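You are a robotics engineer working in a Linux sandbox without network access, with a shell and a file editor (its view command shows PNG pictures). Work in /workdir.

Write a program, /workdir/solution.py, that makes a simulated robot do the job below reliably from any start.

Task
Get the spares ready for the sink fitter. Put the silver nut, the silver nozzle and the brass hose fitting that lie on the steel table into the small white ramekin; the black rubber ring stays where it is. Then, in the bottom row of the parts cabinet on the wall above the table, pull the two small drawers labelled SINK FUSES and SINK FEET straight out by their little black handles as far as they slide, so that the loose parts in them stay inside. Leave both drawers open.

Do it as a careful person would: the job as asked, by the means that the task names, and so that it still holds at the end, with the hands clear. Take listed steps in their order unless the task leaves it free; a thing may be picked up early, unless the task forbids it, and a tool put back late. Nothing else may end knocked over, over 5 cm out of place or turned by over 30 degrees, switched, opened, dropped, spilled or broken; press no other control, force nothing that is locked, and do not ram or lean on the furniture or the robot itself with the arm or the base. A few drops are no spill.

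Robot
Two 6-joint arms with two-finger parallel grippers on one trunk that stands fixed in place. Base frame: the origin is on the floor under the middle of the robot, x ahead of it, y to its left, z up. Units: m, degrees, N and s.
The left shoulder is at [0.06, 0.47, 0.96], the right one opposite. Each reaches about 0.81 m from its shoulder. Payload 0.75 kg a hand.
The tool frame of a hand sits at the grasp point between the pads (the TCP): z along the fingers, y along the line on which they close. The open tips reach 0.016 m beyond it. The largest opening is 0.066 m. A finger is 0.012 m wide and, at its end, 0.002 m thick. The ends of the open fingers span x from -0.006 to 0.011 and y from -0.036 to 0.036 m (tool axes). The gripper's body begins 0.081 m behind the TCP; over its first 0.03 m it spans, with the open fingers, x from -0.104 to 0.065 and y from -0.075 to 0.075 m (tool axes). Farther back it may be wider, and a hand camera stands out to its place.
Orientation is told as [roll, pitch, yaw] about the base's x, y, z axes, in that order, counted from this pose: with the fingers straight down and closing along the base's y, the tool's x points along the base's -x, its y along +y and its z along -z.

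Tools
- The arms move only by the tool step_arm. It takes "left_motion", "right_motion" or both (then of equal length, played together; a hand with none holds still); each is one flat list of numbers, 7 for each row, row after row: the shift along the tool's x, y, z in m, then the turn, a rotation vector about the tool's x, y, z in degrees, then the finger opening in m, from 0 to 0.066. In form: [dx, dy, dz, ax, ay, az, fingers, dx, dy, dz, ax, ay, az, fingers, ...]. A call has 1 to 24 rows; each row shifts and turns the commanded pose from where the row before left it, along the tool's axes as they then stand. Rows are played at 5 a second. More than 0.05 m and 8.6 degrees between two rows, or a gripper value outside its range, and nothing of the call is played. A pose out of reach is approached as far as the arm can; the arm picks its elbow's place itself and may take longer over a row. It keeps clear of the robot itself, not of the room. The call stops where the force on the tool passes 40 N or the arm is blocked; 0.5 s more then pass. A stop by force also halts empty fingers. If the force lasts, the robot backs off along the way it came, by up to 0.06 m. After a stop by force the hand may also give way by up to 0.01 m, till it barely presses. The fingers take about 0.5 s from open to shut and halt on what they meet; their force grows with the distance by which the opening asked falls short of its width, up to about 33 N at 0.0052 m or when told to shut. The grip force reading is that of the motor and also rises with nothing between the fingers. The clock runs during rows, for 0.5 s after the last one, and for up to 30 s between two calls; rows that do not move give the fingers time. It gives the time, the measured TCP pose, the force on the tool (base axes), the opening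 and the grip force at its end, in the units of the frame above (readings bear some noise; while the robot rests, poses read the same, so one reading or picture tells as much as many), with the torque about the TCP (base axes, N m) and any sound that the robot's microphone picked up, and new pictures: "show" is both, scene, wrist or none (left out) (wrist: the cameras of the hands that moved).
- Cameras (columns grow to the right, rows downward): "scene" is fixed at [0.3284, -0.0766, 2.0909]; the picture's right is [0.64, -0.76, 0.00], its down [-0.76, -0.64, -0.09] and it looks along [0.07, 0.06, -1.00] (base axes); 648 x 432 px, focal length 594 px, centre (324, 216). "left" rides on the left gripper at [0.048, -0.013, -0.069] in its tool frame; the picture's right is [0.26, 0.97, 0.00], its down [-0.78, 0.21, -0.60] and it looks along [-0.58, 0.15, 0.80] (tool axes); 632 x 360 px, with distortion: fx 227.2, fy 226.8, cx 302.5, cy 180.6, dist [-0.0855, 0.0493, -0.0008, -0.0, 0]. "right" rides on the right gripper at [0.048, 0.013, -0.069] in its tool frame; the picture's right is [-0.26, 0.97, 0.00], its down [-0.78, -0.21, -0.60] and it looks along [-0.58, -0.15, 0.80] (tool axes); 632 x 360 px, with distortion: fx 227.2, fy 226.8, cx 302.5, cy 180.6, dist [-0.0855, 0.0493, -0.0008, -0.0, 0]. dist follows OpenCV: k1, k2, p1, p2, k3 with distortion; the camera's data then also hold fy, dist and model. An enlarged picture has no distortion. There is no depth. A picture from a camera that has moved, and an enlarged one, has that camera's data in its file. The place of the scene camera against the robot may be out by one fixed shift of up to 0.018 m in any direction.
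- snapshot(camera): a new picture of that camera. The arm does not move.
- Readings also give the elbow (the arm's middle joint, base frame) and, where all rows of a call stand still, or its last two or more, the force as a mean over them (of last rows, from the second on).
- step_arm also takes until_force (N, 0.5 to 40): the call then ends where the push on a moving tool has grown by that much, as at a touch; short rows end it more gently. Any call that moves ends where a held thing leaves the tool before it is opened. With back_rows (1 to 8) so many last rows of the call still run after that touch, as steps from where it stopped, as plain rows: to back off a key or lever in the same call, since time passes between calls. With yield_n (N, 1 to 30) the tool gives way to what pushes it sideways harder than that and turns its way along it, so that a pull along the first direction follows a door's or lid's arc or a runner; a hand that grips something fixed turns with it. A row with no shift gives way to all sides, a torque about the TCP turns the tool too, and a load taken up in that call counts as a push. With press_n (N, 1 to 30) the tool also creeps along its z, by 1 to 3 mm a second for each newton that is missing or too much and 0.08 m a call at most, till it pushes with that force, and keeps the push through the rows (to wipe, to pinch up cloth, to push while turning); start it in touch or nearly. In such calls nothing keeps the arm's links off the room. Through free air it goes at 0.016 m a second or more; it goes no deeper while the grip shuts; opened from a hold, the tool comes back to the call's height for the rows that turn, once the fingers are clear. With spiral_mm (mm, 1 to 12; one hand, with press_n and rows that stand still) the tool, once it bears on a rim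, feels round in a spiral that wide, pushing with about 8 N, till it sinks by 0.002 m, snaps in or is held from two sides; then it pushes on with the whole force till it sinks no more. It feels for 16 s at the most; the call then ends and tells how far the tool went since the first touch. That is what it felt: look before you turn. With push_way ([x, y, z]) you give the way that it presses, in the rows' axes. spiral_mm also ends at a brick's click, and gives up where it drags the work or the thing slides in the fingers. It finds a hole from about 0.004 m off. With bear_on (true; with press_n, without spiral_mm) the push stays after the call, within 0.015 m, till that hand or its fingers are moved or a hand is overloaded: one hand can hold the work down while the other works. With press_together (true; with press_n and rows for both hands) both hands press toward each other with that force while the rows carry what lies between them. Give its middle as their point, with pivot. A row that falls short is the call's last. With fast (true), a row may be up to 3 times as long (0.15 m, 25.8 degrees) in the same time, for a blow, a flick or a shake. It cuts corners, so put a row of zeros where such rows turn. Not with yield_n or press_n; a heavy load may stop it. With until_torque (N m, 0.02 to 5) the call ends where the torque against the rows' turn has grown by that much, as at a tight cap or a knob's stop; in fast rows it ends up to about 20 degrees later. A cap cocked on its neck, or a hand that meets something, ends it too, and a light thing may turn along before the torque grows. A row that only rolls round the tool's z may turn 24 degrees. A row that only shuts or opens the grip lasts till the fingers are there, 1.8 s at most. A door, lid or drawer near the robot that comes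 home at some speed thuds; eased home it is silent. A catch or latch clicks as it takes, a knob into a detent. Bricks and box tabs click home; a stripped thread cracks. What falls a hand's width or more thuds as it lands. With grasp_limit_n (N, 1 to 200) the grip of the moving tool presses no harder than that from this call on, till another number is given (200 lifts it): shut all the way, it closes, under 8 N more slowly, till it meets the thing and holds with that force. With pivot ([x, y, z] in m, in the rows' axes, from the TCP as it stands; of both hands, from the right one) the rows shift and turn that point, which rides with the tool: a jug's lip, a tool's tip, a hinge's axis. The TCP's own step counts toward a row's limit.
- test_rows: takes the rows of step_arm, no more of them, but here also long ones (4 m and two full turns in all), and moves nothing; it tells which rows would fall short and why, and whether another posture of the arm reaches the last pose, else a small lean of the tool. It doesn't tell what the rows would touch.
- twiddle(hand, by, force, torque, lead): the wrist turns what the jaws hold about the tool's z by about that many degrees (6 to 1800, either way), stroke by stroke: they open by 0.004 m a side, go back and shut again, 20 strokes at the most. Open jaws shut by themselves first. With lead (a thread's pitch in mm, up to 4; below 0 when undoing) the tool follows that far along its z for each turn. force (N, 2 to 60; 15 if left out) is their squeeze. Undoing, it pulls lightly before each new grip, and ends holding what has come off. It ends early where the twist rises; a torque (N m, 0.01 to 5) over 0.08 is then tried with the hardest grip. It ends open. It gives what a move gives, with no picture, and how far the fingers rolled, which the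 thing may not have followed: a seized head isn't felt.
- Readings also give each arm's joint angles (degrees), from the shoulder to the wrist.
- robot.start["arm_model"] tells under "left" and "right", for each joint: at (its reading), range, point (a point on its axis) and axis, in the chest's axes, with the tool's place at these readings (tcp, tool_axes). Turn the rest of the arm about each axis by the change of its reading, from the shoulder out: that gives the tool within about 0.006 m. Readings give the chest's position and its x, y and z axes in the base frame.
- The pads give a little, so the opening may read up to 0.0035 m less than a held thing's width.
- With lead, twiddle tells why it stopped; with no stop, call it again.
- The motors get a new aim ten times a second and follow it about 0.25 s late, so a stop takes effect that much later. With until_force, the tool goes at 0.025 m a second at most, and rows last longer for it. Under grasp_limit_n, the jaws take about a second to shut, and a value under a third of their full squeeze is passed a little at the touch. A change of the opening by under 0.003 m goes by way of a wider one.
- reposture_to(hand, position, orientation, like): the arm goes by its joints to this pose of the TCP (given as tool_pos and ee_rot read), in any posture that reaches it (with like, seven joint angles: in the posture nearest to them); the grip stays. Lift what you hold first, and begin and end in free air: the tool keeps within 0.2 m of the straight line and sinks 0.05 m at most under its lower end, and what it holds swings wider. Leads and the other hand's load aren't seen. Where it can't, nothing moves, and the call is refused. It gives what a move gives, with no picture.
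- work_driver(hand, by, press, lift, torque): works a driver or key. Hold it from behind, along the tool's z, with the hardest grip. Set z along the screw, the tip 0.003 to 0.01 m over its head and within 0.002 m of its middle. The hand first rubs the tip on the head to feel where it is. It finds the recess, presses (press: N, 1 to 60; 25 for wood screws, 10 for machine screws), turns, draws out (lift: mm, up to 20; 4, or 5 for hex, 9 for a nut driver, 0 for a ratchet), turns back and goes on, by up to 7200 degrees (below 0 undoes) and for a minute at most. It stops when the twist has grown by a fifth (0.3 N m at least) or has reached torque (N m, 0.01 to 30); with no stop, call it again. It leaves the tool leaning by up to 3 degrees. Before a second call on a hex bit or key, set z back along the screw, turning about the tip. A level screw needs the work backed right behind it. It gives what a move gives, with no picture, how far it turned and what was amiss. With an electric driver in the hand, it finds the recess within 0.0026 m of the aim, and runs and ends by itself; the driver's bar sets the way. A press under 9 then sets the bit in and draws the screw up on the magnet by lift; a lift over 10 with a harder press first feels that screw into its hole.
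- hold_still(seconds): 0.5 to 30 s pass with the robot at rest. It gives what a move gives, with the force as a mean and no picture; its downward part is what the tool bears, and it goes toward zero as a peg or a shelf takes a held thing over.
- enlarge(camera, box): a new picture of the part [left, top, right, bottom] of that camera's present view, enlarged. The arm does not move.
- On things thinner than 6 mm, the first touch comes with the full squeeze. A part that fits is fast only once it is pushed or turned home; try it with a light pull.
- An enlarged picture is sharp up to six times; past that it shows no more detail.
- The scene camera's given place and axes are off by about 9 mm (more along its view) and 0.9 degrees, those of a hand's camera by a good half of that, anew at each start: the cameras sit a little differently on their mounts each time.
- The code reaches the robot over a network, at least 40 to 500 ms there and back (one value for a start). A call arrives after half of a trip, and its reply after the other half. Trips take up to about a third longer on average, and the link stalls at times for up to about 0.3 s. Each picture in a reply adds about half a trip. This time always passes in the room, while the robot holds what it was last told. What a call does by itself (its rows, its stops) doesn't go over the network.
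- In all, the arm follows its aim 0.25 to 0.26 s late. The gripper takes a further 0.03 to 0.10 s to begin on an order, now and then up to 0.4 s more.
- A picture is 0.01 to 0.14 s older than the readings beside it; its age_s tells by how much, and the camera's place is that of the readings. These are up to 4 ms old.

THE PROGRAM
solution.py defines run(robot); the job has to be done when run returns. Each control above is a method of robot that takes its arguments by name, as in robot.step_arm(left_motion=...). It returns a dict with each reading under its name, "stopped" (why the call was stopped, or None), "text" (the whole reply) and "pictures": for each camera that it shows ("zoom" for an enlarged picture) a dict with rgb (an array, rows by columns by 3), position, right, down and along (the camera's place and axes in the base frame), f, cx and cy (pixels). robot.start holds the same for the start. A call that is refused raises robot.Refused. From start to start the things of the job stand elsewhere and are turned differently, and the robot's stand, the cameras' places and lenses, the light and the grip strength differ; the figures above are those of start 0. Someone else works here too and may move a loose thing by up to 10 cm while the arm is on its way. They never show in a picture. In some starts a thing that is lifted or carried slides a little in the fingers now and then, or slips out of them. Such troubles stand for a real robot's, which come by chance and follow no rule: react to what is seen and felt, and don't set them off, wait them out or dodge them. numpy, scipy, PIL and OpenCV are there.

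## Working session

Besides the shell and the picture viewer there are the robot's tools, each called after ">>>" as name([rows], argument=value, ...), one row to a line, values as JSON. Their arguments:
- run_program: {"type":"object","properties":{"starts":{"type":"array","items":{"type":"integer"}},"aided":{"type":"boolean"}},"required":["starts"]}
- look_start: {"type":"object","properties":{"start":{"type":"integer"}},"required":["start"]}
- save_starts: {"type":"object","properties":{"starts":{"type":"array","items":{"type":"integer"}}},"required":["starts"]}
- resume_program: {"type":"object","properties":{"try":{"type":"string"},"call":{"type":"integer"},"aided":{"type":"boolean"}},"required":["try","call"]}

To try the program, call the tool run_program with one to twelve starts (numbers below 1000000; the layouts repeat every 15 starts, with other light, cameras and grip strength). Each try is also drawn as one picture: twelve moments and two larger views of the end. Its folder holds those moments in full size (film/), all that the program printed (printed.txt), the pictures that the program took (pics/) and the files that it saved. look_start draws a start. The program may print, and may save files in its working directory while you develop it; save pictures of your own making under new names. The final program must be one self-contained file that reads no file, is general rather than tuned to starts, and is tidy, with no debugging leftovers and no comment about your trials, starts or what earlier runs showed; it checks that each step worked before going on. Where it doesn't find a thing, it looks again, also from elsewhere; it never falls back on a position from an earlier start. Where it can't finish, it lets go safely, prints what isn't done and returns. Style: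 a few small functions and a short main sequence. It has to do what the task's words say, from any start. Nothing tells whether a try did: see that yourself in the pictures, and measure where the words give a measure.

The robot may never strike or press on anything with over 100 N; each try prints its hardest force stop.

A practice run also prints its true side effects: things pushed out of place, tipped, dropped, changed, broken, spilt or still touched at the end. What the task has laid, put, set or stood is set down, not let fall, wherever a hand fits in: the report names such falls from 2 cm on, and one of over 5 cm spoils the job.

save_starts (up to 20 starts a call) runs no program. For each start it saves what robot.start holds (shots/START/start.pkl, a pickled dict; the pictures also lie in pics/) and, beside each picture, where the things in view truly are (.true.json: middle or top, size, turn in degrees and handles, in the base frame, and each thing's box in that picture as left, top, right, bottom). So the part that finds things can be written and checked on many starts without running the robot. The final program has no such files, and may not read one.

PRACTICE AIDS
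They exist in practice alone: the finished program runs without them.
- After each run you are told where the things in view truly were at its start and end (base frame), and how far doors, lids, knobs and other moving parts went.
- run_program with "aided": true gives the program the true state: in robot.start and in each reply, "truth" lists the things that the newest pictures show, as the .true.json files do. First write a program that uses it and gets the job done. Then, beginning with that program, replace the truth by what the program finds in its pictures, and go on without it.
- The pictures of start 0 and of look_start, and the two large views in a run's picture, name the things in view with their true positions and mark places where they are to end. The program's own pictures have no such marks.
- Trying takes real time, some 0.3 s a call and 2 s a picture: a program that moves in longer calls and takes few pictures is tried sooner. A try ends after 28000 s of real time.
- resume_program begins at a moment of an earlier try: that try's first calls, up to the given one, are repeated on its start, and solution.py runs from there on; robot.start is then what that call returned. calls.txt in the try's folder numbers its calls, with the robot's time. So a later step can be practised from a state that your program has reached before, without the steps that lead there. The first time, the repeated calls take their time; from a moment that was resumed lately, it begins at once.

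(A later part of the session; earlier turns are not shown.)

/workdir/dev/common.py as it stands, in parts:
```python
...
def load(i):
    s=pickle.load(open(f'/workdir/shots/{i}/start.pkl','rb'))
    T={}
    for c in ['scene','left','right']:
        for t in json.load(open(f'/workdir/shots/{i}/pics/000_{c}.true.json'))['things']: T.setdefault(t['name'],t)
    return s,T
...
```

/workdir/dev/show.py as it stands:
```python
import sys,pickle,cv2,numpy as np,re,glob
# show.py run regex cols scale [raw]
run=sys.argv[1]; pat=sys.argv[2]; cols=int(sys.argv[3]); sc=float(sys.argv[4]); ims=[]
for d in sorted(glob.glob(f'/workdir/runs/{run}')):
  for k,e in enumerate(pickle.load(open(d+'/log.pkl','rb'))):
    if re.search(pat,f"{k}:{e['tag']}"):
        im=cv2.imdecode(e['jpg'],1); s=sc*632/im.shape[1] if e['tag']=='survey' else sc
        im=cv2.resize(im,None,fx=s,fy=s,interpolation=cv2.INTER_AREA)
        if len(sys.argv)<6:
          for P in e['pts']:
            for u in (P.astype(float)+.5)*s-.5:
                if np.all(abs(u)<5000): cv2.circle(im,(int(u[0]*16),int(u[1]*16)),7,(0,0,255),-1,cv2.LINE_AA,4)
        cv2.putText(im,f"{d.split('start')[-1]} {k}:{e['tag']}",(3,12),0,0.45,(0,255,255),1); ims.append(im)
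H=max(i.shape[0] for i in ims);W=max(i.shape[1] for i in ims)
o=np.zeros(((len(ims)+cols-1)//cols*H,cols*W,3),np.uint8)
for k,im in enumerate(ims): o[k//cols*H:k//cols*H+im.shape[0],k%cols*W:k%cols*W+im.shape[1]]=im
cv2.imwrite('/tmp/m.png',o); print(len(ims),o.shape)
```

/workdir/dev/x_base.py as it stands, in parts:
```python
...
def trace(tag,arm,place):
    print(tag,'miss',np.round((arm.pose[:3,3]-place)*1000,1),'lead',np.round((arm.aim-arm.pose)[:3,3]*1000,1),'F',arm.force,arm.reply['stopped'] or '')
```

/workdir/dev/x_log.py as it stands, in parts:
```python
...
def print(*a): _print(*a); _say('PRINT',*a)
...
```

```bash
cd /workdir/runs; cut -c1-230 010_start106/trace.txt | sed 's/  */ /g'
```

```text
[ 0 0.0] room [ 491. -167.3 0. ] 44.9
[ 1 11.1] travel right at [ 151.4 -218.8 1055.9] pitch 75 q [ 70. -16. 107. 0. 74. -0.] miss [-0.3 -0.9 -4.3] lead [-0.5 0.8 8.6] F [1.1, 1.0, -8.0] w 0.0662 bend 107
[ 2 14.6] travel left at [ 151.4 218.8 1055.9] pitch 75 q [-70. -16. 107. -0. 74. 0.] miss [ 2.3 0.1 -4.7] lead [-3.4 0.7 4.6] F [4.9, -9.9, 7.5] w 0.0661 bend 107
[ 11 14.6] survey#0 cpu 4s ring 0.48 [720.8 56.9] up 1.00; ramekin 0.47 [547.3 43.4] up 1.00 err [ 23.3 -20.6]; hose fitting 0.47 [ 566.7 -141.2] up 1.00 err [ 22.7 -19.2]; nut 0.43 [409.3 -44.2] up 1.00 err [ 23.3 -20.2]; noz
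[ 11 14.6] == pick_up left ['nut']
[ 12 24.8] fingers 0.0460 moved [-2.6 0.2 -1.3] lead [-0.8 0.5 5.9] F [3.1, -6.2, 3.3] w 0.0459 bend 108
[ 13 28.1] travel left at [ 369.7 14.2 1018.2] pitch 65 q [-56. 33. 60. -0. 62. 0.] miss [4.8 2.8 3.8] lead [ 1.4 -2.8 3. ] F [-12.2, 16.2, -5.4] w 0.0459 bend 59
[ 14 28.1] calibrate#1 left 0.96 mount [-12.4 6.8 7.7]
[ 15 28.1] sight#2 nut n=1 score 0.59 merit 5.9 shift [-24.2 34. 8.4] tilt 1.7
[ 16 30.2] travel left at [368.8 13.9 960.8] pitch 60 q [-57. 33. 72. 2. 47. -2.] miss [ 0.4 -1.4 -6.1] lead [-3.7 -0.7 19.1] F [12.0, -17.1, 1.2] w 0.0459 bend 72
[ 17 31.4] settle True calls 1 miss [-1.8 1. -2.3] deg 0.8 lead [-1. -2.5 25.9] F [-0.5, 1.5, -9.3] w 0.0459 bend 72
[ 18 31.4] sight#3 nut n=1 score 0.62 merit 6.0 shift [-0. -2.5 -6.3] tilt 1.2
[ 20 34.4] settle True calls 2 miss [ 0.6 -1.2 0.6] deg 0.6 lead [-0.5 0.7 19.4] F [11.1, -17.6, 0.5] w 0.0459 bend 71
[ 21 34.4] sight#4 nut n=1 score 0.47 merit 3.9 shift [ 1.5 -3.6 -4.4] tilt 0.9
[ 22 36.3] settle True calls 1 miss [-1.2 -0.2 -0.4] deg 1.6 lead [-0.4 -4.6 4.9] F [-9.9, 16.2, 0.7] w 0.0459 bend 69
[ 23 36.3] sight#5 nut n=1 score 0.38 merit 2.7 shift [ 0.3 -0.5 -0.6] tilt 1.0
[ 24 37.8] settle True calls 1 miss [-0.7 -1. 0.5] deg 0.6 lead [-1.5 -3.4 3.8] F [-10.4, 17.9, -1.5] w 0.0459 bend 66
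[ 25 37.8] sight#6 nut n=1 score 0.43 merit 3.4 shift [0.1 0.4 1.4] tilt 0.5
[ 26 39.5] fingers 0.0000 moved [-0.2 -1.9 1.3] lead [-2.1 -2.9 3.3] F [-6.6, 10.2, 1.6] w 0.0143 bend 66
[ 27 41.5] == put_in_ramekin left []
[ 27 41.5] release plan fall 0 slot [ 17.2 -13.1] held [14.1 -0. 23.2] at [561.5 33. 914.5] pitch 50 q [-42. 56. 46. 3. 39. -2.] error [ 5.3 4.8 -4.3] 1.6
[ 28 48.3] travel left at [531.4 59.4 976.5] pitch 50 q [-42. 43. 56. 3. 41. -2.] miss [1.6 1.9 3.9] lead [ 1.8 -1.5 6. ] F [-15.0, 13.2, -2.1] w 0.0143 bend 56
[ 29 48.3] sight#7 ramekin n=1 score 0.57 merit 4.4 shift [-20.6 27.4 -7.5] tilt 0.4
[ 30 48.3] sight#8 nut n=1 score 0.41 merit 3.2 shift [-0.2 -1.2 -0.8] tilt 9.7
[ 30 48.3] release plan fall 0 slot [ 16.2 -12.6] held [14.5 -1.3 24.1] at [562.9 33.1 914.1] pitch 55 q [-41. 51. 54. 2. 41. -1.] error [-25.2 -1.8 10.9] 2.0
[ 31 55.0] settle True calls 1 miss [-1.5 -1.4 -0.5] deg 0.6 lead [ 0.9 -0.8 5. ] F [-21.1, 16.9, -4.8] w 0.0143 bend 48
[ 32 55.0] sight#9 ramekin n=1 score 0.66 merit 5.3 shift [ 0.3 0.4 -1.7] tilt 0.3
[ 36 60.4] settle True calls 4 miss [-0.1 0.2 0.1] deg 1.0 lead [ 0.1 -1.6 32.6] F [-2.2, 1.1, -8.7] w 0.0143 bend 52
[ 37 60.4] sight#10 ramekin n=1 score 0.53 merit 4.0 shift [16.1 -8. 1. ] tilt 0.8
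[ 43 69.0] settle True calls 6 miss [ 1.6 -0.2 2.5] deg 2.2 lead [ -5. 7.9 -21.4] F [14.8, -13.5, 16.9] w 0.0143 bend 50
[ 44 70.1] fingers 0.0000 moved [0.1 0.2 0. ] lead [ -5.1 7.7 -21.4] F [1.7, -2.4, 11.6] w 0.0143 bend 50
[ 45 71.5] fingers 0.0233 moved [-0.8 0.2 -1.5] lead [ -4.3 7.4 -20. ] F [1.0, -2.9, 11.9] w 0.0234 bend 50
[ 48 76.4] sight#11 nut n=1 score 0.53 merit 4.9 shift [-7.5 7.4 6.3] tilt 0.8
[ 49 80.7] travel left at [ 148.8 205.7 1057.8] pitch 75 q [-70. -16. 107. -0. 74. 0.] miss [-2.9 3.4 3.9] lead [-3. 4. 2.5] F [5.1, -11.1, 5.3] w 0.0233 bend 108
[ 58 80.7] survey#12 cpu 4s ramekin 0.50 [573.7 32.1] up 1.00 err [ 22.7 -21.9]; ring 0.48 [721.2 56.8] up 1.00; hose fitting 0.46 [ 566.7 -141.3] up 1.00 err [ 22.7 -19.3]; nozzle 0.40 [ 483.4 -203.6] up 1.00 err [ 23.4 -18.6
[ 58 80.7] == pick_up right ['nozzle']
[ 59 91.4] fingers 0.0460 moved [-1.1 0.3 5.9] lead [0.6 0.5 2.7] F [-0.9, -2.5, -4.3] w 0.046 bend 107
[ 60 94.6] travel right at [ 397.9 -257.4 998.1] pitch 50 q [ 32. -1. 114. -0. 28. 0.] miss [ 1.1 -5.7 -2.8] lead [ 1.6 0.8 -4.7] F [-0.1, 1.9, 7.7] w 0.046 bend 114
[ 61 94.6] calibrate#13 right 0.97 mount [-1.6 -3.9 0.5]
[ 62 94.6] sight#14 nozzle n=3 score 0.62 merit 6.4 shift [-28. 15.9 -3.2] tilt 5.4
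[ 63 97.5] travel right at [ 449. -225.3 957.4] pitch 50 q [ 42. 12. 109. -28. 22. 30.] miss [ 0. -0.4 -4.4] lead [2.3 4.8 1.5] F [-8.3, -8.4, 1.7] w 0.046 bend 109
[ 63 97.5] settle True calls 0 miss [ 0. -0.4 -4.4] deg 0.4 lead [2.3 4.8 1.5] F [-8.3, -8.4, 1.7] w 0.046 bend 109
[ 64 97.5] sight#15 nozzle n=1 score 0.55 merit 5.3 shift [6.4 4.4 5.2] tilt 0.5
[ 65 99.5] settle True calls 1 miss [ 0. -2.2 -1.8] deg 0.8 lead [4.2 3.4 1.6] F [-9.7, -7.4, 0.9] w 0.046 bend 105
[ 66 99.5] sight#16 nozzle n=1 score 0.45 merit 4.0 shift [ 0.5 -1. -0.1] tilt 0.3
[ 67 101.2] settle True calls 1 miss [ 0.8 -0.1 -1.3] deg 0.7 lead [3.8 2.6 1.8] F [-10.1, -7.7, 3.2] w 0.046 bend 102
[ 68 101.2] sight#17 nozzle n=1 score 0.38 merit 3.0 shift [ 0.9 0.3 -0.7] tilt 3.8
[ 69 102.7] fingers 0.0000 moved [ 1.6 -0.5 0.4] lead [2.4 2.1 0.8] F [-3.8, -3.9, 3.7] w 0.0126 bend 102
[ 70 104.7] == put_in_ramekin right []
[ 70 104.7] release plan fall 8 slot [13.2 18.2] held [18.8 0.3 25.1] at [581.5 42.2 924.6] pitch 35 q [ 46. 61. 40. 7. 27. -14.] error [ -2.5 -36.2 7.2] 5.1
[ 71 110.4] travel right at [558.1 9.7 978.9] pitch 35 q [ 46. 48. 53. 8. 27. -15.] miss [-1.7 -0.2 -1.6] lead [0.4 5.1 5.4] F [-14.0, -14.9, -0.5] w 0.0126 bend 54
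[ 72 110.4] sight#18 ramekin n=1 score 0.74 merit 6.3 shift [ 9.5 22. -4.1] tilt 2.4
[ 73 110.4] sight#19 nozzle n=1 score 0.35 merit 2.7 shift [1.9 2.1 0. ] tilt 14.4
[ 73 110.4] release plan fall 9 slot [10. 14.8] held [16.6 -0.3 27.9] at [575.6 36.2 926. ] pitch 35 q [ 47. 64. 38. 4. 24. -12.] error [ 5.8 -43.4 -12. ] 5.3
[ 75 116.8] settle True calls 2 miss [ 0.4 0.8 -0.2] deg 0.5 lead [-1.7 2.2 39.3] F [-0.6, -1.6, -7.3] w 0.0126 bend 32
[ 76 116.8] sight#20 ramekin n=1 score 0.74 merit 6.2 shift [ 1.8 -3.9 1.5] tilt 0.4
[ 77 118.6] settle True calls 1 miss [-0.2 -1.5 -0.2] deg 0.5 lead [ 2.3 0.1 13.4] F [10.7, 12.3, 1.9] w 0.0126 bend 38
[ 78 118.6] sight#21 ramekin n=1 score 0.49 merit 3.7 shift [-1.4 0.7 1. ] tilt 0.7
[ 80 121.2] settle True calls 2 miss [ 1.5 -0.2 1. ] deg 0.8 lead [-1.6 5.1 2.7] F [-11.2, -14.7, 2.7] w 0.0126 bend 38
[ 81 122.4] fingers 0.0000 moved [-0.2 0.3 0. ] lead [-1.4 4.8 2.7] F [-8.9, -11.2, 3.4] w 0.0126 bend 38
[ 82 124.0] fingers 0.0216 moved [-0.5 0.8 -1.9] lead [-0.9 4. 4.7] F [-13.6, -16.2, 1.0] w 0.0215 bend 38
[ 85 129.9] sight#22 nozzle n=1 score 0.23 merit 1.1 REJECTED shift [ 7.6 16.3 -0.5] tilt 32.0
[ 86 134.4] travel right at [ 187.1 -240.8 1062.9] pitch 73 q [ 70. -16. 107. 0. 74. -0.] miss [-1.6 -3.6 5.5] lead [-1. -1.8 1.9] F [4.7, 9.5, 3.5] w 0.0215 bend 108
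[ 95 134.4] survey#23 cpu 3s ramekin 0.50 [573.9 32.4] up 1.00 err [ 22.9 -21.6]; ring 0.48 [719.7 57.4] up 1.00; hose fitting 0.46 [ 566.7 -141.2] up 1.00 err [ 22.7 -19.2] | missing []
[ 95 134.4] == pick_up right ['hose fitting']
[ 96 142.2] fingers 0.0460 moved [-1.2 -1.4 -1.3] lead [ 0.2 -0.3 3.2] F [1.5, 6.4, 1.7] w 0.0462 bend 108
[ 97 145.7] travel right at [ 465.6 -184. 1001.8] pitch 45 q [ 47. 21. 89. -36. 35. 46.] miss [ 4.9 -4.1 -6.9] lead [3.6 2.6 2.4] F [-9.5, -9.6, -0.1] w 0.0462 bend 89
[ 98 145.7] sight#24 hose fitting n=3 score 0.47 merit 4.8 shift [-14.2 -9.9 13.7] tilt 6.6
[ 99 148.1] travel right at [ 531.7 -143. 973.8] pitch 55 q [ 49. 41. 62. -38. 56. 60.] miss [ 0.3 -3.1 -7.2] lead [1. 5.3 3.2] F [-11.7, -14.8, -1.6] w 0.0462 bend 63
[100 149.5] settle True calls 1 miss [-0.2 2.9 0.2] deg 0.8 lead [0.4 2.8 2.1] F [-12.4, -14.9, -3.0] w 0.0462 bend 61
[101 149.5] sight#25 hose fitting n=1 score 0.48 merit 5.1 shift [-6.5 -8.4 8.1] tilt 0.8
[102 151.2] settle True calls 1 miss [ 0.9 -1.1 -1.6] deg 1.3 lead [ 1.1 -0.5 -2.3] F [1.4, 3.4, 5.3] w 0.0462 bend 63
[103 151.2] sight#26 hose fitting n=1 score 0.45 merit 4.5 shift [ 2. -0.8 -0.5] tilt 0.6
[104 152.9] settle True calls 1 miss [-0.4 -0.6 -0.7] deg 1.4 lead [3.9 1.9 2.9] F [-12.9, -11.8, 1.3] w 0.0462 bend 61
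[105 152.9] sight#27 hose fitting n=1 score 0.43 merit 4.3 shift [ 2.4 -0.4 -0. ] tilt 0.4
[106 154.2] settle True calls 1 miss [ 0.3 -0.4 -1.2] deg 1.9 lead [3. 2. 2.3] F [-14.1, -13.8, 0.3] w 0.0462 bend 61
[107 154.2] sight#28 hose fitting n=1 score 0.44 merit 4.4 shift [ 0.4 0.2 -0.1] tilt 0.5
[108 155.7] fingers 0.0000 moved [ 0.9 -0.1 -0.7] lead [2.1 1.7 2.1] F [-11.4, -9.8, 0.9] w 0.0115 bend 61
[109 157.7] == put_in_ramekin right []
[109 157.7] release plan fall 0 slot [-12. -3.5] held [24. 0.3 37.5] at [561.1 27.2 929.8] pitch 55 q [ 46. 56. 42. 3. 40. -12.] error [ -9.7 -27.1 18.7] 7.5
[111 169.0] travel right at [537.8 -5.3 991.8] pitch 55 q [ 46. 44. 52. 4. 43. -12.] miss [-1.1 0.4 2.7] lead [3.2 2.8 5.5] F [-14.4, -13.8, -2.6] w 0.0115 bend 52
[112 169.0] sight#29 ramekin n=1 score 0.64 merit 5.3 shift [ 2.6 21.3 -21.4] tilt 7.3
[113 169.0] sight#30 hose fitting n=1 score 0.47 merit 4.8 shift [-1.9 -2.5 1.3] tilt 10.0
[113 169.0] release plan fall 2 slot [-9.1 -3. ] held [25.2 -0.2 34.6] at [560.1 20.2 931.8] pitch 40 q [ 45. 58. 44. 21. 32. -34.] error [ 8.1 -40. -10.9] 5.7
[114 173.7] settle True calls 1 miss [ 1.2 -1. -2.3] deg 0.3 lead [2.7 1.6 6.6] F [-18.3, -17.7, -2.5] w 0.0115 bend 38
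[115 173.7] sight#31 ramekin n=1 score 0.68 merit 5.6 shift [ 2.6 3.4 -2.2] tilt 1.1
[121 181.6] settle False calls 6 miss [-2.8 -0.8 -4.7] deg 0.2 lead [ 1.5 0.5 18.2] F [19.7, 19.7, 2.3] w 0.0115 bend 40
[122 181.6] sight#32 ramekin n=1 score 0.55 merit 4.2 shift [-0.3 0.6 0.5] tilt 1.3
[128 190.1] settle False calls 6 miss [-1.1 0.8 6.4] deg 0.8 lead [ 1.7 -8.6 -20.6] F [13.1, 17.0, 13.5] w 0.0115 bend 42
[129 191.2] fingers 0.0000 moved [ 0. -0.5 -0.1] lead [ 1.6 -8.2 -20.5] F [8.9, 13.0, 14.3] w 0.0115 bend 42
[130 192.6] fingers 0.0205 moved [-0.6 -2.2 -7.6] lead [ 2.1 -6.1 -13.1] F [7.1, 11.0, 12.2] w 0.0207 bend 42
[133 198.1] sight#33 hose fitting n=1 score 0.22 merit 1.1 REJECTED shift [-0.1 -2. 2.9] tilt 29.2
[134 202.7] travel right at [ 183.7 -245.5 1068.7] pitch 73 q [ 70. -16. 107. 0. 74. -0.] miss [-0.6 -5. 5.8] lead [-2. -1. 2.9] F [4.5, 7.2, 0.6] w 0.0204 bend 108
[143 202.7] survey#34 cpu 1s ring 0.49 [718.3 57.9] up 1.00; ramekin 0.48 [575.3 27.9] up 1.00 err [ 23.3 -22.1] | missing []
[143 202.7] == read_labels right []
[144 206.8] travel right at [ 232.8 -110.4 1144.8] pitch 30 q [ 70. -10. 102. 0. 30. 0.] miss [ 2.5 -0.5 -5. ] lead [0.6 5.7 5.6] F [-0.8, -9.3, -5.8] w 0.0204 bend 102
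[146 212.3] travel right at [ 393.7 -126.7 1205.9] pitch -20 q [ 68. 20. 80. 72. -79. -5.] miss [-2.9 -0. -2.6] lead [ 1.3 -3.4 5.9] F [-4.1, -12.7, -3.9] w 0.0204 bend 81
[147 212.3] cabinet#35 col 0 score 0.77 moved(room) [ -3.6 -36.6 33.1] deg 8.3
[147 212.3] label SINK FUSES 0.88
[147 212.3] label SINK FEET 0.57
[148 215.0] travel right at [ 468.1 -52.6 1205.9] pitch -20 q [ 66. 44. 54. 63. -78. -2.] miss [ 2.7 2.5 -3.8] lead [ 0.6 -3.2 10. ] F [-9.4, -18.6, -3.2] w 0.0204 bend 54
[149 215.0] cabinet#36 col 1 score 0.63 moved(room) [ 0. -1.5 -2.3] deg 1.4
[149 215.0] label SINK FUSES 0.96
[149 215.0] label SINK FEET 0.99
[150 219.1] travel right at [ 542.5 21.5 1205.9] pitch -20 q [ 63. 74. 0. 71. -64. -25.] miss [ 3.4 -1. -71.9] lead [-1.2 -3.8 15.2] F [0.4, 2.7, 1.6] w 0.0204 bend 10
[151 219.1] cabinet#37 col 2 score 0.53 moved(room) [ 1.3 0.6 -3.1] deg 1.3
[151 219.1] label SINK FUSES 0.92
[151 219.1] label SINK FEET 1.03
[152 221.4] travel right at [ 616.8 95.6 1205.9] pitch -20 q [ 60. 76. 0. 70. -63. -23.] miss [ -47.1 -82.7 -100.2] lead [-0.1 -2.5 9.2] F [-9.2, -14.6, 2.0] w 0.0204 bend 7
[153 221.4] cabinet#38 col 3 score 0.74 moved(room) [-2.1 1.9 -0.4] deg 0.5
[153 221.4] label SINK FUSES 1.43
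[153 221.4] label SINK FEET 1.39
[154 224.1] travel right at [ 691.2 169.7 1205.9] pitch -20 q [ 58. 78. 0. 70. -61. -20.] miss [-102.8 -167.4 -114.2] lead [ 0.3 -2. 8.9] F [-2.7, -2.2, 3.7] w 0.0204 bend 8
[155 224.1] cabinet#39 col 4 score 0.46 moved(room) [-2.1 -1.3 2.2] deg 0.1
[155 224.1] label SINK FUSES inf
[155 224.1] label SINK FEET inf
[156 227.0] travel right at [ 765.6 243.8 1205.9] pitch -20 q [ 57. 79. 0. 69. -60. -18.] miss [-161. -246.8 -140.4] lead [ 0.1 -2.1 8.6] F [-3.6, -2.8, 3.4] w 0.0204 bend 7
[157 227.0] cabinet#40 col 5 score 0.21 moved(room) [-1.5 0.2 -0.3] deg 0.2
[157 227.0] PRINT the drawer fronts were not made out
[157 227.0] PRINT Not done: SINK FUSES is not fully open; SINK FEET is not fully open
[157 227.0] cpu 63
```

View /workdir/runs/010_start113/film.png

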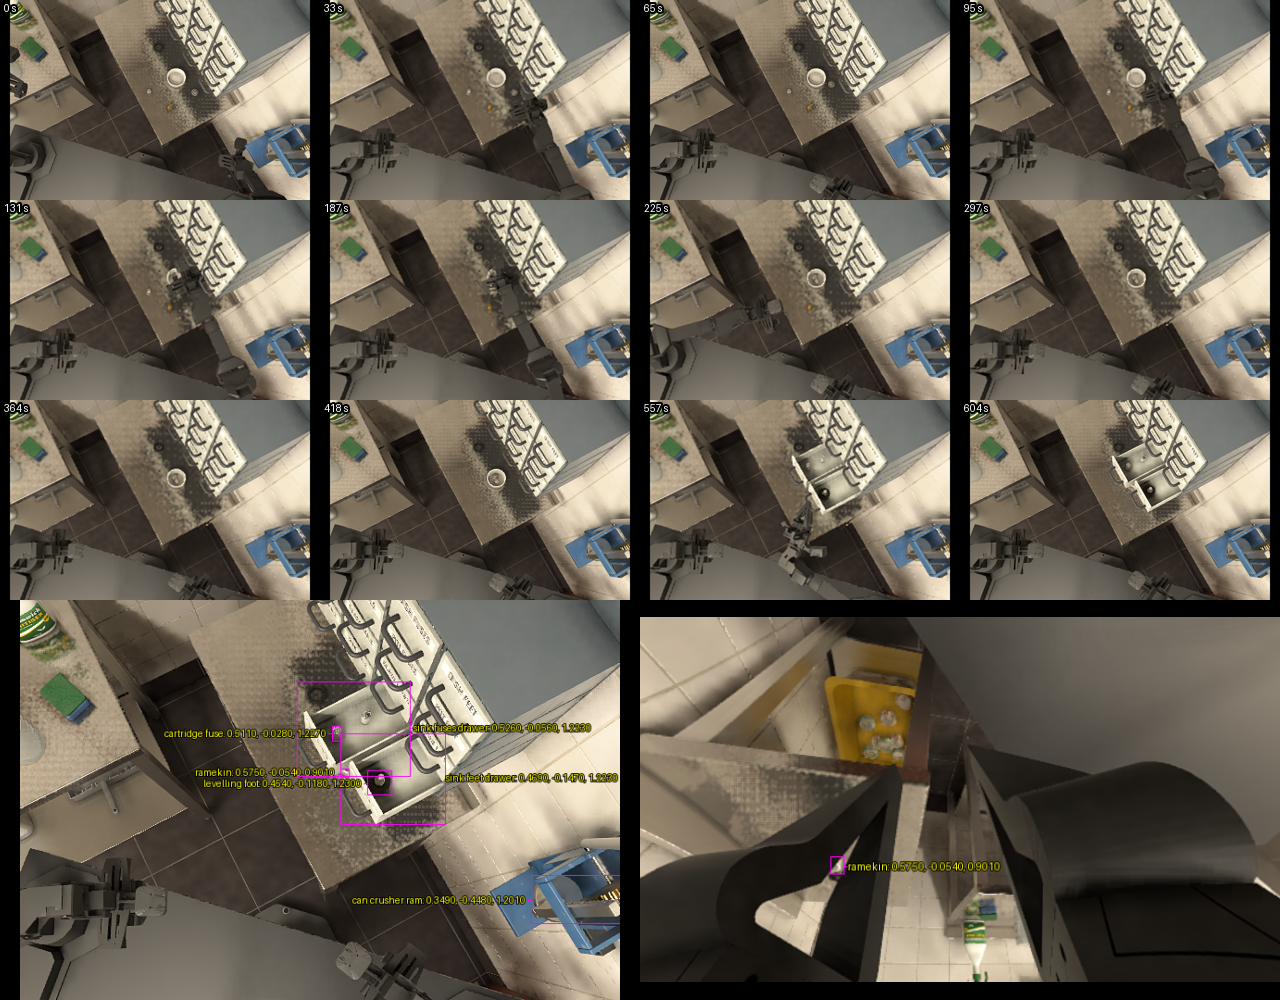

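```bash
cd /workdir/runs; cat > ../dev/tr.sh <<'EOF'
#!/bin/bash
# tr.sh run from to : compact trace
awk -v a=${2:-0} -v b=${3:-99999} '{n=$0; sub(/^\[ */,"",n); split(n,x," "); if (x[1]+0>=a && x[1]+0<=b) print}' /workdir/runs/$1/trace.txt | sed -E 's/  */ /g; s/\[ /[/g; s/ \]/]/g; s/ merit [0-9.-]*//; s/^\[([0-9]+) [0-9.]+\]/\1/; s/ up 1.00//g; s/([0-9])\.([] ])/\1\2/g' | cut -c1-260
EOF
chmod +x ../dev/tr.sh; ../dev/tr.sh 010_start113 0 100 | grep -v "fingers 0.046"
```

```text
0 room [469.2 -151.4 0] 45.5
1 travel right at [151.4 -218.8 1055.9] pitch 75 q [70 -16 107 0 74 -0] miss [0.8 -2.3 -5.3] lead [-1.8 2.2 9.6] F [1.6, 0.5, -8.5] w 0.066 bend 108
2 travel left at [151.4 218.8 1055.9] pitch 75 q [-70 -16 107 -0 74 0] miss [2.1 1.3 -4.6] lead [-3.2 -0.5 4.5] F [3.8, -9.2, 6.0] w 0.0659 bend 107
9 survey#0 cpu 4s ring 0.51 [701.2 76.4]; ramekin 0.50 [574.7 -47] err [-3.3 5]; nut 0.58 [536.5 -147] err [-8.5 4]; nozzle 0.53 [478.9 51.2] err [-11.1 2.2]; hose fitting 0.39 [434.3 -57.9] err [-9.7 3.1] | missing []
9 == pick_up right ['nut']
11 travel right at [452.9 -203.7 995.1] pitch 50 q [34 13 99 -0 28 0] miss [0.5 -0 -2] lead [4.3 0.6 2.8] F [-10.4, -5.5, -1.6] w 0.0461 bend 99
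12 calibrate#1 right 0.97 mount [1.7 -3.8 4.2]
13 sight#2 nut n=1 score 0.55 shift [-4.3 -11.9 9.1] tilt 2.4
14 travel right at [502.8 -169.8 954.4] pitch 50 q [32 24 89 7 27 -7] miss [-1 -2.4 -5.3] lead [5.7 1.5 2.7] F [-11.6, -5.8, 0.7] w 0.0461 bend 90
14 settle True calls 0 miss [-1 -2.4 -5.3] deg 0.5 lead [5.7 1.5 2.7] F [-11.6, -5.8, 0.7] w 0.0461 bend 90
15 sight#3 nut n=1 score 0.59 shift [3.9 2.1 -2.8] tilt 0.5
16 settle True calls 1 miss [-0.3 0 -2.4] deg 0.8 lead [4 3.4 3.2] F [-13.0, -7.3, 1.7] w 0.0461 bend 85
17 sight#4 nut n=1 score 0.55 shift [2 1.4 -1.7] tilt 0.3
23 settle True calls 6 miss [-1 -1.7 -2.1] deg 1.5 lead [3.9 1.2 4.6] F [-12.8, -6.9, -1.3] w 0.0461 bend 82
24 sight#5 nut n=1 score 0.46 shift [1.4 1.2 -1.4] tilt 1.4
26 settle True calls 2 miss [0.5 -0.2 0.2] deg 0.4 lead [-0.1 2.8 19.8] F [17.0, 8.0, -3.7] w 0.0461 bend 83
27 sight#6 nut n=1 score 0.45 shift [1.5 0.1 -0.8] tilt 0.4
32 settle True calls 5 miss [-1.1 0.8 0] deg 0.4 lead [-0.8 1.4 20.3] F [15.7, 9.5, -4.3] w 0.0461 bend 83
33 sight#7 nut n=1 score 0.45 shift [-0 -0.2 -0.1] tilt 0.3
34 fingers 0.0000 moved [-0.1 -0.5 -0] lead [0.1 1.8 19.1] F [13.5, 6.3, -4.3] w 0.0 bend 84
34 PRINT the fingers missed the nut
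36 travel right at [139.5 -215.6 1052.8] pitch 76 q [70 -16 107 0 74 -0] miss [-4.5 -1.5 2.5] lead [-3 -1 5.4] F [5.1, 10.1, 4.3] w 0.0455 bend 108
43 survey#8 cpu 4s ring 0.52 [700.8 76.6]; ramekin 0.50 [570.8 -47.3] err [-7.2 4.7]; nut 0.60 [569.1 -123.1] err [-8.9 3.9]; nozzle 0.53 [479.4 51.4] err [-10.6 2.4]; hose fitting 0.39 [434.3 -58] err [-9.7 3] | missing []
43 == pick_up right ['nut']
45 travel right at [485.6 -180 995.1] pitch 50 q [32 19 91 6 29 -6] miss [5 -1.4 -1.4] lead [4 1.4 3.1] F [-12.6, -6.4, -0.9] w 0.0455 bend 90
46 sight#9 nut n=1 score 0.56 shift [-7.8 -5 3.3] tilt 0.9
47 travel right at [535.5 -146 954.4] pitch 50 q [32 31 82 9 26 -8] miss [-1.6 -0.4 -8] lead [3 3.6 4.6] F [-12.9, -5.8, 0.0] w 0.0455 bend 82
48 settle True calls 1 miss [0.5 1.2 -0.7] deg 1.0 lead [1 0.7 23.7] F [0.0, 1.0, -8.9] w 0.0455 bend 80
49 sight#10 nut n=1 score 0.61 shift [2.1 2.3 -0.3] tilt 1.7
50 settle True calls 1 miss [1.5 -0.4 -0.3] deg 0.9 lead [1.4 2.3 3.6] F [-13.3, -8.9, 0.1] w 0.0455 bend 75
51 sight#11 nut n=1 score 0.53 shift [1.8 1.5 -1.6] tilt 0.3
54 settle True calls 3 miss [0.2 -0.2 0.1] deg 1.1 lead [0.9 3 3.9] F [-15.2, -11.5, -0.6] w 0.0455 bend 71
55 sight#12 nut n=1 score 0.44 shift [1.6 0.9 -1.7] tilt 1.5
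56 settle True calls 1 miss [0.5 0.6 -0.1] deg 0.9 lead [1.9 2.8 3.8] F [-14.8, -7.6, 0.7] w 0.0455 bend 71
57 sight#13 nut n=1 score 0.44 shift [0.3 0.5 -0.3] tilt 0.8
58 fingers 0.0000 moved [1.2 -0.4 -0.9] lead [0.9 2.8 3.8] F [-11.5, -6.4, 1.6] w 0.0141 bend 70
59 == put_in_ramekin right []
59 release plan fall -0 slot [16.2 12] held [17.4 -0.2 24] at [585.3 -36.6 914.9] pitch 50 q [38 56 46 4 36 -4] error [2 12.2 3.4] 2.4
60 travel right at [554.5 -62.1 976.9] pitch 50 q [38 44 56 4 39 -4] miss [0.3 1.1 2.8] lead [2.9 0.2 3.8] F [-11.4, -9.0, -1.1] w 0.0141 bend 56
61 sight#14 ramekin n=1 score 0.69 shift [2.8 1.2 -5.5] tilt 2.3
62 sight#15 nut n=1 score 0.40 shift [7.3 3.8 -3.9] tilt 4.0
62 release plan fall 0 slot [15.5 11.2] held [15 -1.8 31.6] at [578.4 -40.3 920.3] pitch 50 q [38 57 43 5 41 -4] error [3.6 14 -4] 2.4
64 settle True calls 2 miss [0.5 -0.2 -0.9] deg 0.5 lead [-0.6 2.6 5.6] F [-23.6, -18.7, -4.2] w 0.0141 bend 36
65 sight#16 ramekin n=1 score 0.53 shift [-1.4 -0.1 1] tilt 0.4
66 settle True calls 1 miss [-0.8 -0.5 -0.4] deg 0.9 lead [-0.8 2.5 0.4] F [4.3, 3.5, 6.0] w 0.0141 bend 42
67 sight#17 ramekin n=1 score 0.59 shift [0.4 0.1 1.1] tilt 0.5
68 settle True calls 1 miss [-0.7 0.2 0.9] deg 1.1 lead [0.3 1.1 -1.3] F [1.5, 1.7, 6.2] w 0.0141 bend 43
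69 fingers 0.0000 moved [-0.1 -0.2 -1] lead [0.4 1.3 -0.3] F [-0.6, -0.5, 4.4] w 0.0141 bend 43
70 fingers 0.0231 moved [-0 -0.7 -0.4] lead [0.4 2 0.1] F [1.9, 1.1, 0.1] w 0.0232 bend 43
73 sight#18 nut n=1 score 0.61 shift [-11.5 -4.5 8.7] tilt 1.0
74 travel right at [137.3 -218.2 1056.4] pitch 75 q [70 -16 107 0 74 -0] miss [-1.4 -4.8 5] lead [0.1 -0.2 3.9] F [4.3, 10.7, 4.7] w 0.0232 bend 107
81 survey#19 cpu 3s ring 0.51 [701 76.7]; ramekin 0.50 [573.6 -47.1] err [-4.4 4.9]; nozzle 0.53 [478.9 51.2] err [-11.1 2.2]; hose fitting 0.38 [434.4 -57.9] err [-9.6 3.1] | missing []
81 == pick_up right ['nozzle']
83 travel right at [421.6 -20.1 1006.7] pitch 55 q [49 34 65 4 47 -4] miss [7.2 -0.8 -10.4] lead [3.2 2.2 7] F [-12.6, -14.0, -3.1] w 0.0463 bend 64
84 sight#20 nozzle n=3 score 0.43 shift [-2.9 -3.5 4.6] tilt 1.3
85 sight#21 nozzle n=27 score 0.38 shift [-5.3 -5.7 -11.7] tilt 176.8
86 travel right at [452.6 28.2 960.8] pitch 55 q [52 47 49 -5 50 13] miss [0.5 -2.7 -6.3] lead [-0.8 3.4 4.2] F [-13.8, -18.7, -4.9] w 0.0463 bend 49
87 settle True calls 1 miss [-0.6 1 -1.6] deg 1.3 lead [-0.3 2.4 4.9] F [-14.6, -20.3, -5.0] w 0.0463 bend 48
88 sight#22 nozzle n=1 score 0.51 shift [1.4 2.5 -2.7] tilt 1.5
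89 settle True calls 1 miss [1.1 -2.2 1.7] deg 0.7 lead [2.8 2.3 3.3] F [-8.8, -10.6, 1.4] w 0.0463 bend 47
90 sight#23 nozzle n=1 score 0.47 shift [0.9 -0.5 -0.7] tilt 1.8
93 settle True calls 3 miss [1 0.5 -1] deg 0.8 lead [-1.3 2.9 30.8] F [11.9, 15.1, -4.2] w 0.0463 bend 36
94 sight#24 nozzle n=1 score 0.48 shift [-0.1 0.6 -0.1] tilt 1.1
95 fingers 0.0000 moved [-0.4 -0.2 0.1] lead [-0.8 2.5 29.8] F [12.8, 16.9, 0.3] w 0.0122 bend 36
96 == put_in_ramekin right []
96 release plan fall 6 slot [-3.7 -7.9] held [18.2 -0.1 26.1] at [569.8 -54.9 923.3] pitch 55 q [37 56 43 4 48 -3] error [5.5 13.1 0.3] 2.3
97 travel right at [538.9 -80.3 979.1] pitch 55 q [37 44 53 4 49 -3] miss [0.1 2.2 0.1] lead [-1.5 -1.4 24.6] F [21.6, 16.7, 2.1] w 0.0123 bend 52
98 sight#25 ramekin n=1 score 0.69 shift [-1.3 1.7 -4.3] tilt 1.0
99 sight#26 nozzle n=1 score 0.48 shift [0.5 0.4 -1.1] tilt 1.1
99 release plan fall 0 slot [-8.7 -4.2] held [18.2 0.3 27.5] at [566.8 -50.5 918.6] pitch 60 q [40 58 38 -4 53 13] error [1.4 11.3 -3.3] 2.4
100 settle True calls 1 miss [-1 0.5 -2.3] deg 0.5 lead [-0.4 2.3 5.1] F [-22.2, -19.2, -5.9] w 0.0123 bend 31
```

```bash
cd /workdir; python3 dev/show.py 010_start113 '^([2-9]|1[0-7]):[nr]' 4 0.6
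```

```text
15 (856, 1516, 3)
```

View /tmp/m.png

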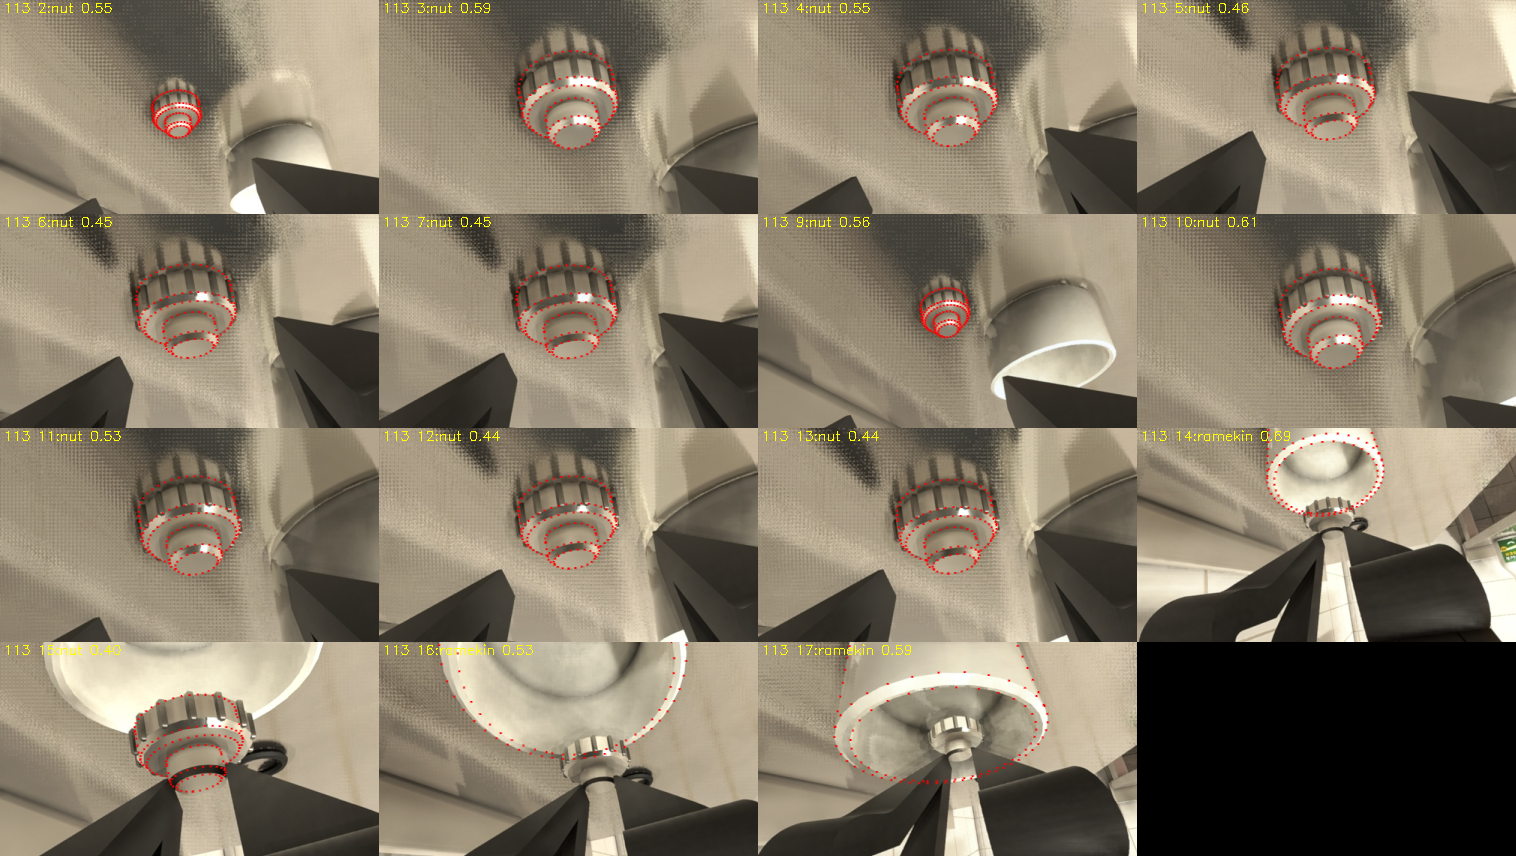

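```bash
cd /workdir; python3 - <<'EOF'
import sys; sys.path.insert(0,'dev')
from common import *
for i in (0,1,2):
    s,T=load(i)
    for n in ('wash arm nut','rinse nozzle','hose tail','ramekin','drain seal'):
        if n in T: print(i,n,T[n]['centre'],T[n].get('size'),T[n].get('turn'))
EOF
cat dev/t_dims.py; python3 dev/show.py 010_start113 '^(3|7|15|18):[nr]' 2 1.2
```

```text
0 wash arm nut [0.391, -0.103, 0.888] [0.03, 0.03, 0.017] None
0 rinse nozzle [0.543, 0.163, 0.892] [0.022, 0.022, 0.024] None
0 hose tail [0.52, -0.115, 0.899] [0.026, 0.026, 0.038] None
0 ramekin [0.607, 0.069, 0.901] [0.087, 0.087, 0.042] None
1 wash arm nut [0.386, -0.024, 0.888] [0.03, 0.03, 0.017] None
1 rinse nozzle [0.46, -0.185, 0.892] [0.022, 0.022, 0.024] None
1 hose tail [0.544, -0.122, 0.899] [0.026, 0.026, 0.038] None
1 ramekin [0.524, 0.064, 0.901] [0.087, 0.087, 0.042] None
2 wash arm nut [0.373, -0.091, 0.888] [0.03, 0.03, 0.017] None
2 rinse nozzle [0.421, -0.001, 0.892] [0.022, 0.022, 0.024] None
2 hose tail [0.501, -0.164, 0.899] [0.026, 0.026, 0.038] None
2 ramekin [0.664, -0.107, 0.901] [0.087, 0.087, 0.042] None
import sys; sys.path.insert(0,'/workdir/dev')
from vis import *
name=sys.argv[1]
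def mk(d):
    if name=='nut': return Turned([(d[0],0),(d[0],d[1]),(d[2],d[3]),(d[4],d[3]),(d[4],d[5]),(d[6],17)])
    if name=='nozzle': return Turned([(d[0],0),(d[0],d[1]),(d[2],d[3]),(d[4],d[3]),(d[4],d[5]),(d[6],24),(d[7],24)],3)
    if name=='hose fitting': return Turned([(d[0],0),(d[0],d[1]),(d[2],d[3]),(d[4],d[3]),(d[5],d[6]),(d[5],d[7]),(d[5],d[8]),(d[9],d[10]),(d[11],38)],3)
    return Turned([(d[0],0),(43.5,d[1]),(d[2],42),(d[3],42)])
d=np.array({'nut':[14,9,12.5,10.5,7,15.8,5.8],'nozzle':[10.5,7,9.3,8.5,6.6,22.8,5.3,1.7],'hose fitting':[12.5,8,11,9.5,5.5,6.5,18,25,32,6,36.5,4.6],'ramekin':[39,40.5,42.5,39.5]}[name],float)
data=[]
for r in ('006_start20','004_start8','007_start21','007_start30','007_start34'):
  for e in log(r):
    if re.match(r'(hoverz?|near|at)_'+{'hose fitting':'hose','ramekin':'bowl'}.get(name,name),e['tag']) and 'dist' not in e['pic']:
        data.append([View(e['pic']),np.r_[e['truth'][NAMES[name]]['centre'][:2],TABLE_Z],None,r[4:]+e['tag']])
G=0.0006 if name=='ramekin' else 0.0003
def spread(v,p,side,deep,tilt,yaw):
    ray=unit(p-v.eye); a=unit(np.cross(ray,[0,0,1])); b=np.cross(ray,a); S=np.zeros((6,6))
    S[:3,:3]=[a*side,b*side,ray*deep]; S[3:,3:]=np.diag(np.radians([tilt,tilt,yaw])); return S
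def locate(v,sh,p):
    res=[]
    for y in (range(0,60,15) if sh.hexagons else [0]):
        s,pose=fit(v,sh,frame(p,rot('z',y)),spread(v,p,.03,.03,6,8*bool(sh.hexagons)),G,4*G,60000)
        res.append(fit(v,sh,pose,spread(v,pose[:3,3],.003,.012,5,8*bool(sh.hexagons)),G,2*G,4000,20))
    return max(res,key=lambda r:r[0])
for it in range(4):
    sh=mk(d)
    for e in data: s,e[2]=locate(e[0],sh,e[1])
    def score(d):
        sh=mk(d); tot=[]
        for v,p,pose,_ in data: tot.append(fit(v,sh,pose,spread(v,pose[:3,3],.0006,.003,1.5,0),G,G/2,300,5)[0])
        return np.mean(tot)
    best=score(d)
    for k in range(len(d)):
        for st in (1,-1,.4,-.4,.2,-.2) if it<2 else (.4,-.4,.15,-.15):
            d2=d.copy(); d2[k]+=st; s=score(d2)
            if s>best: best,d=s,d2
    print(name,it,round(best,3),d.round(2).tolist(),flush=True)
ims=[]; sh=mk(d)
for v,p,pose,tag in data:
    s,pose=locate(v,sh,p); print(tag,round(s,2),np.round((pose[:3,3]-p)*1000,1),np.degrees(pose[:2,2]).round(1))
    ims.append(crop(v,sh,pose,text=tag+' %.2f'%s,size=260,rad=0.07 if name=='ramekin' else .026))
sheet(ims,6,f'/tmp/{name[:3]}.png')
4 (856, 1516, 3)
```

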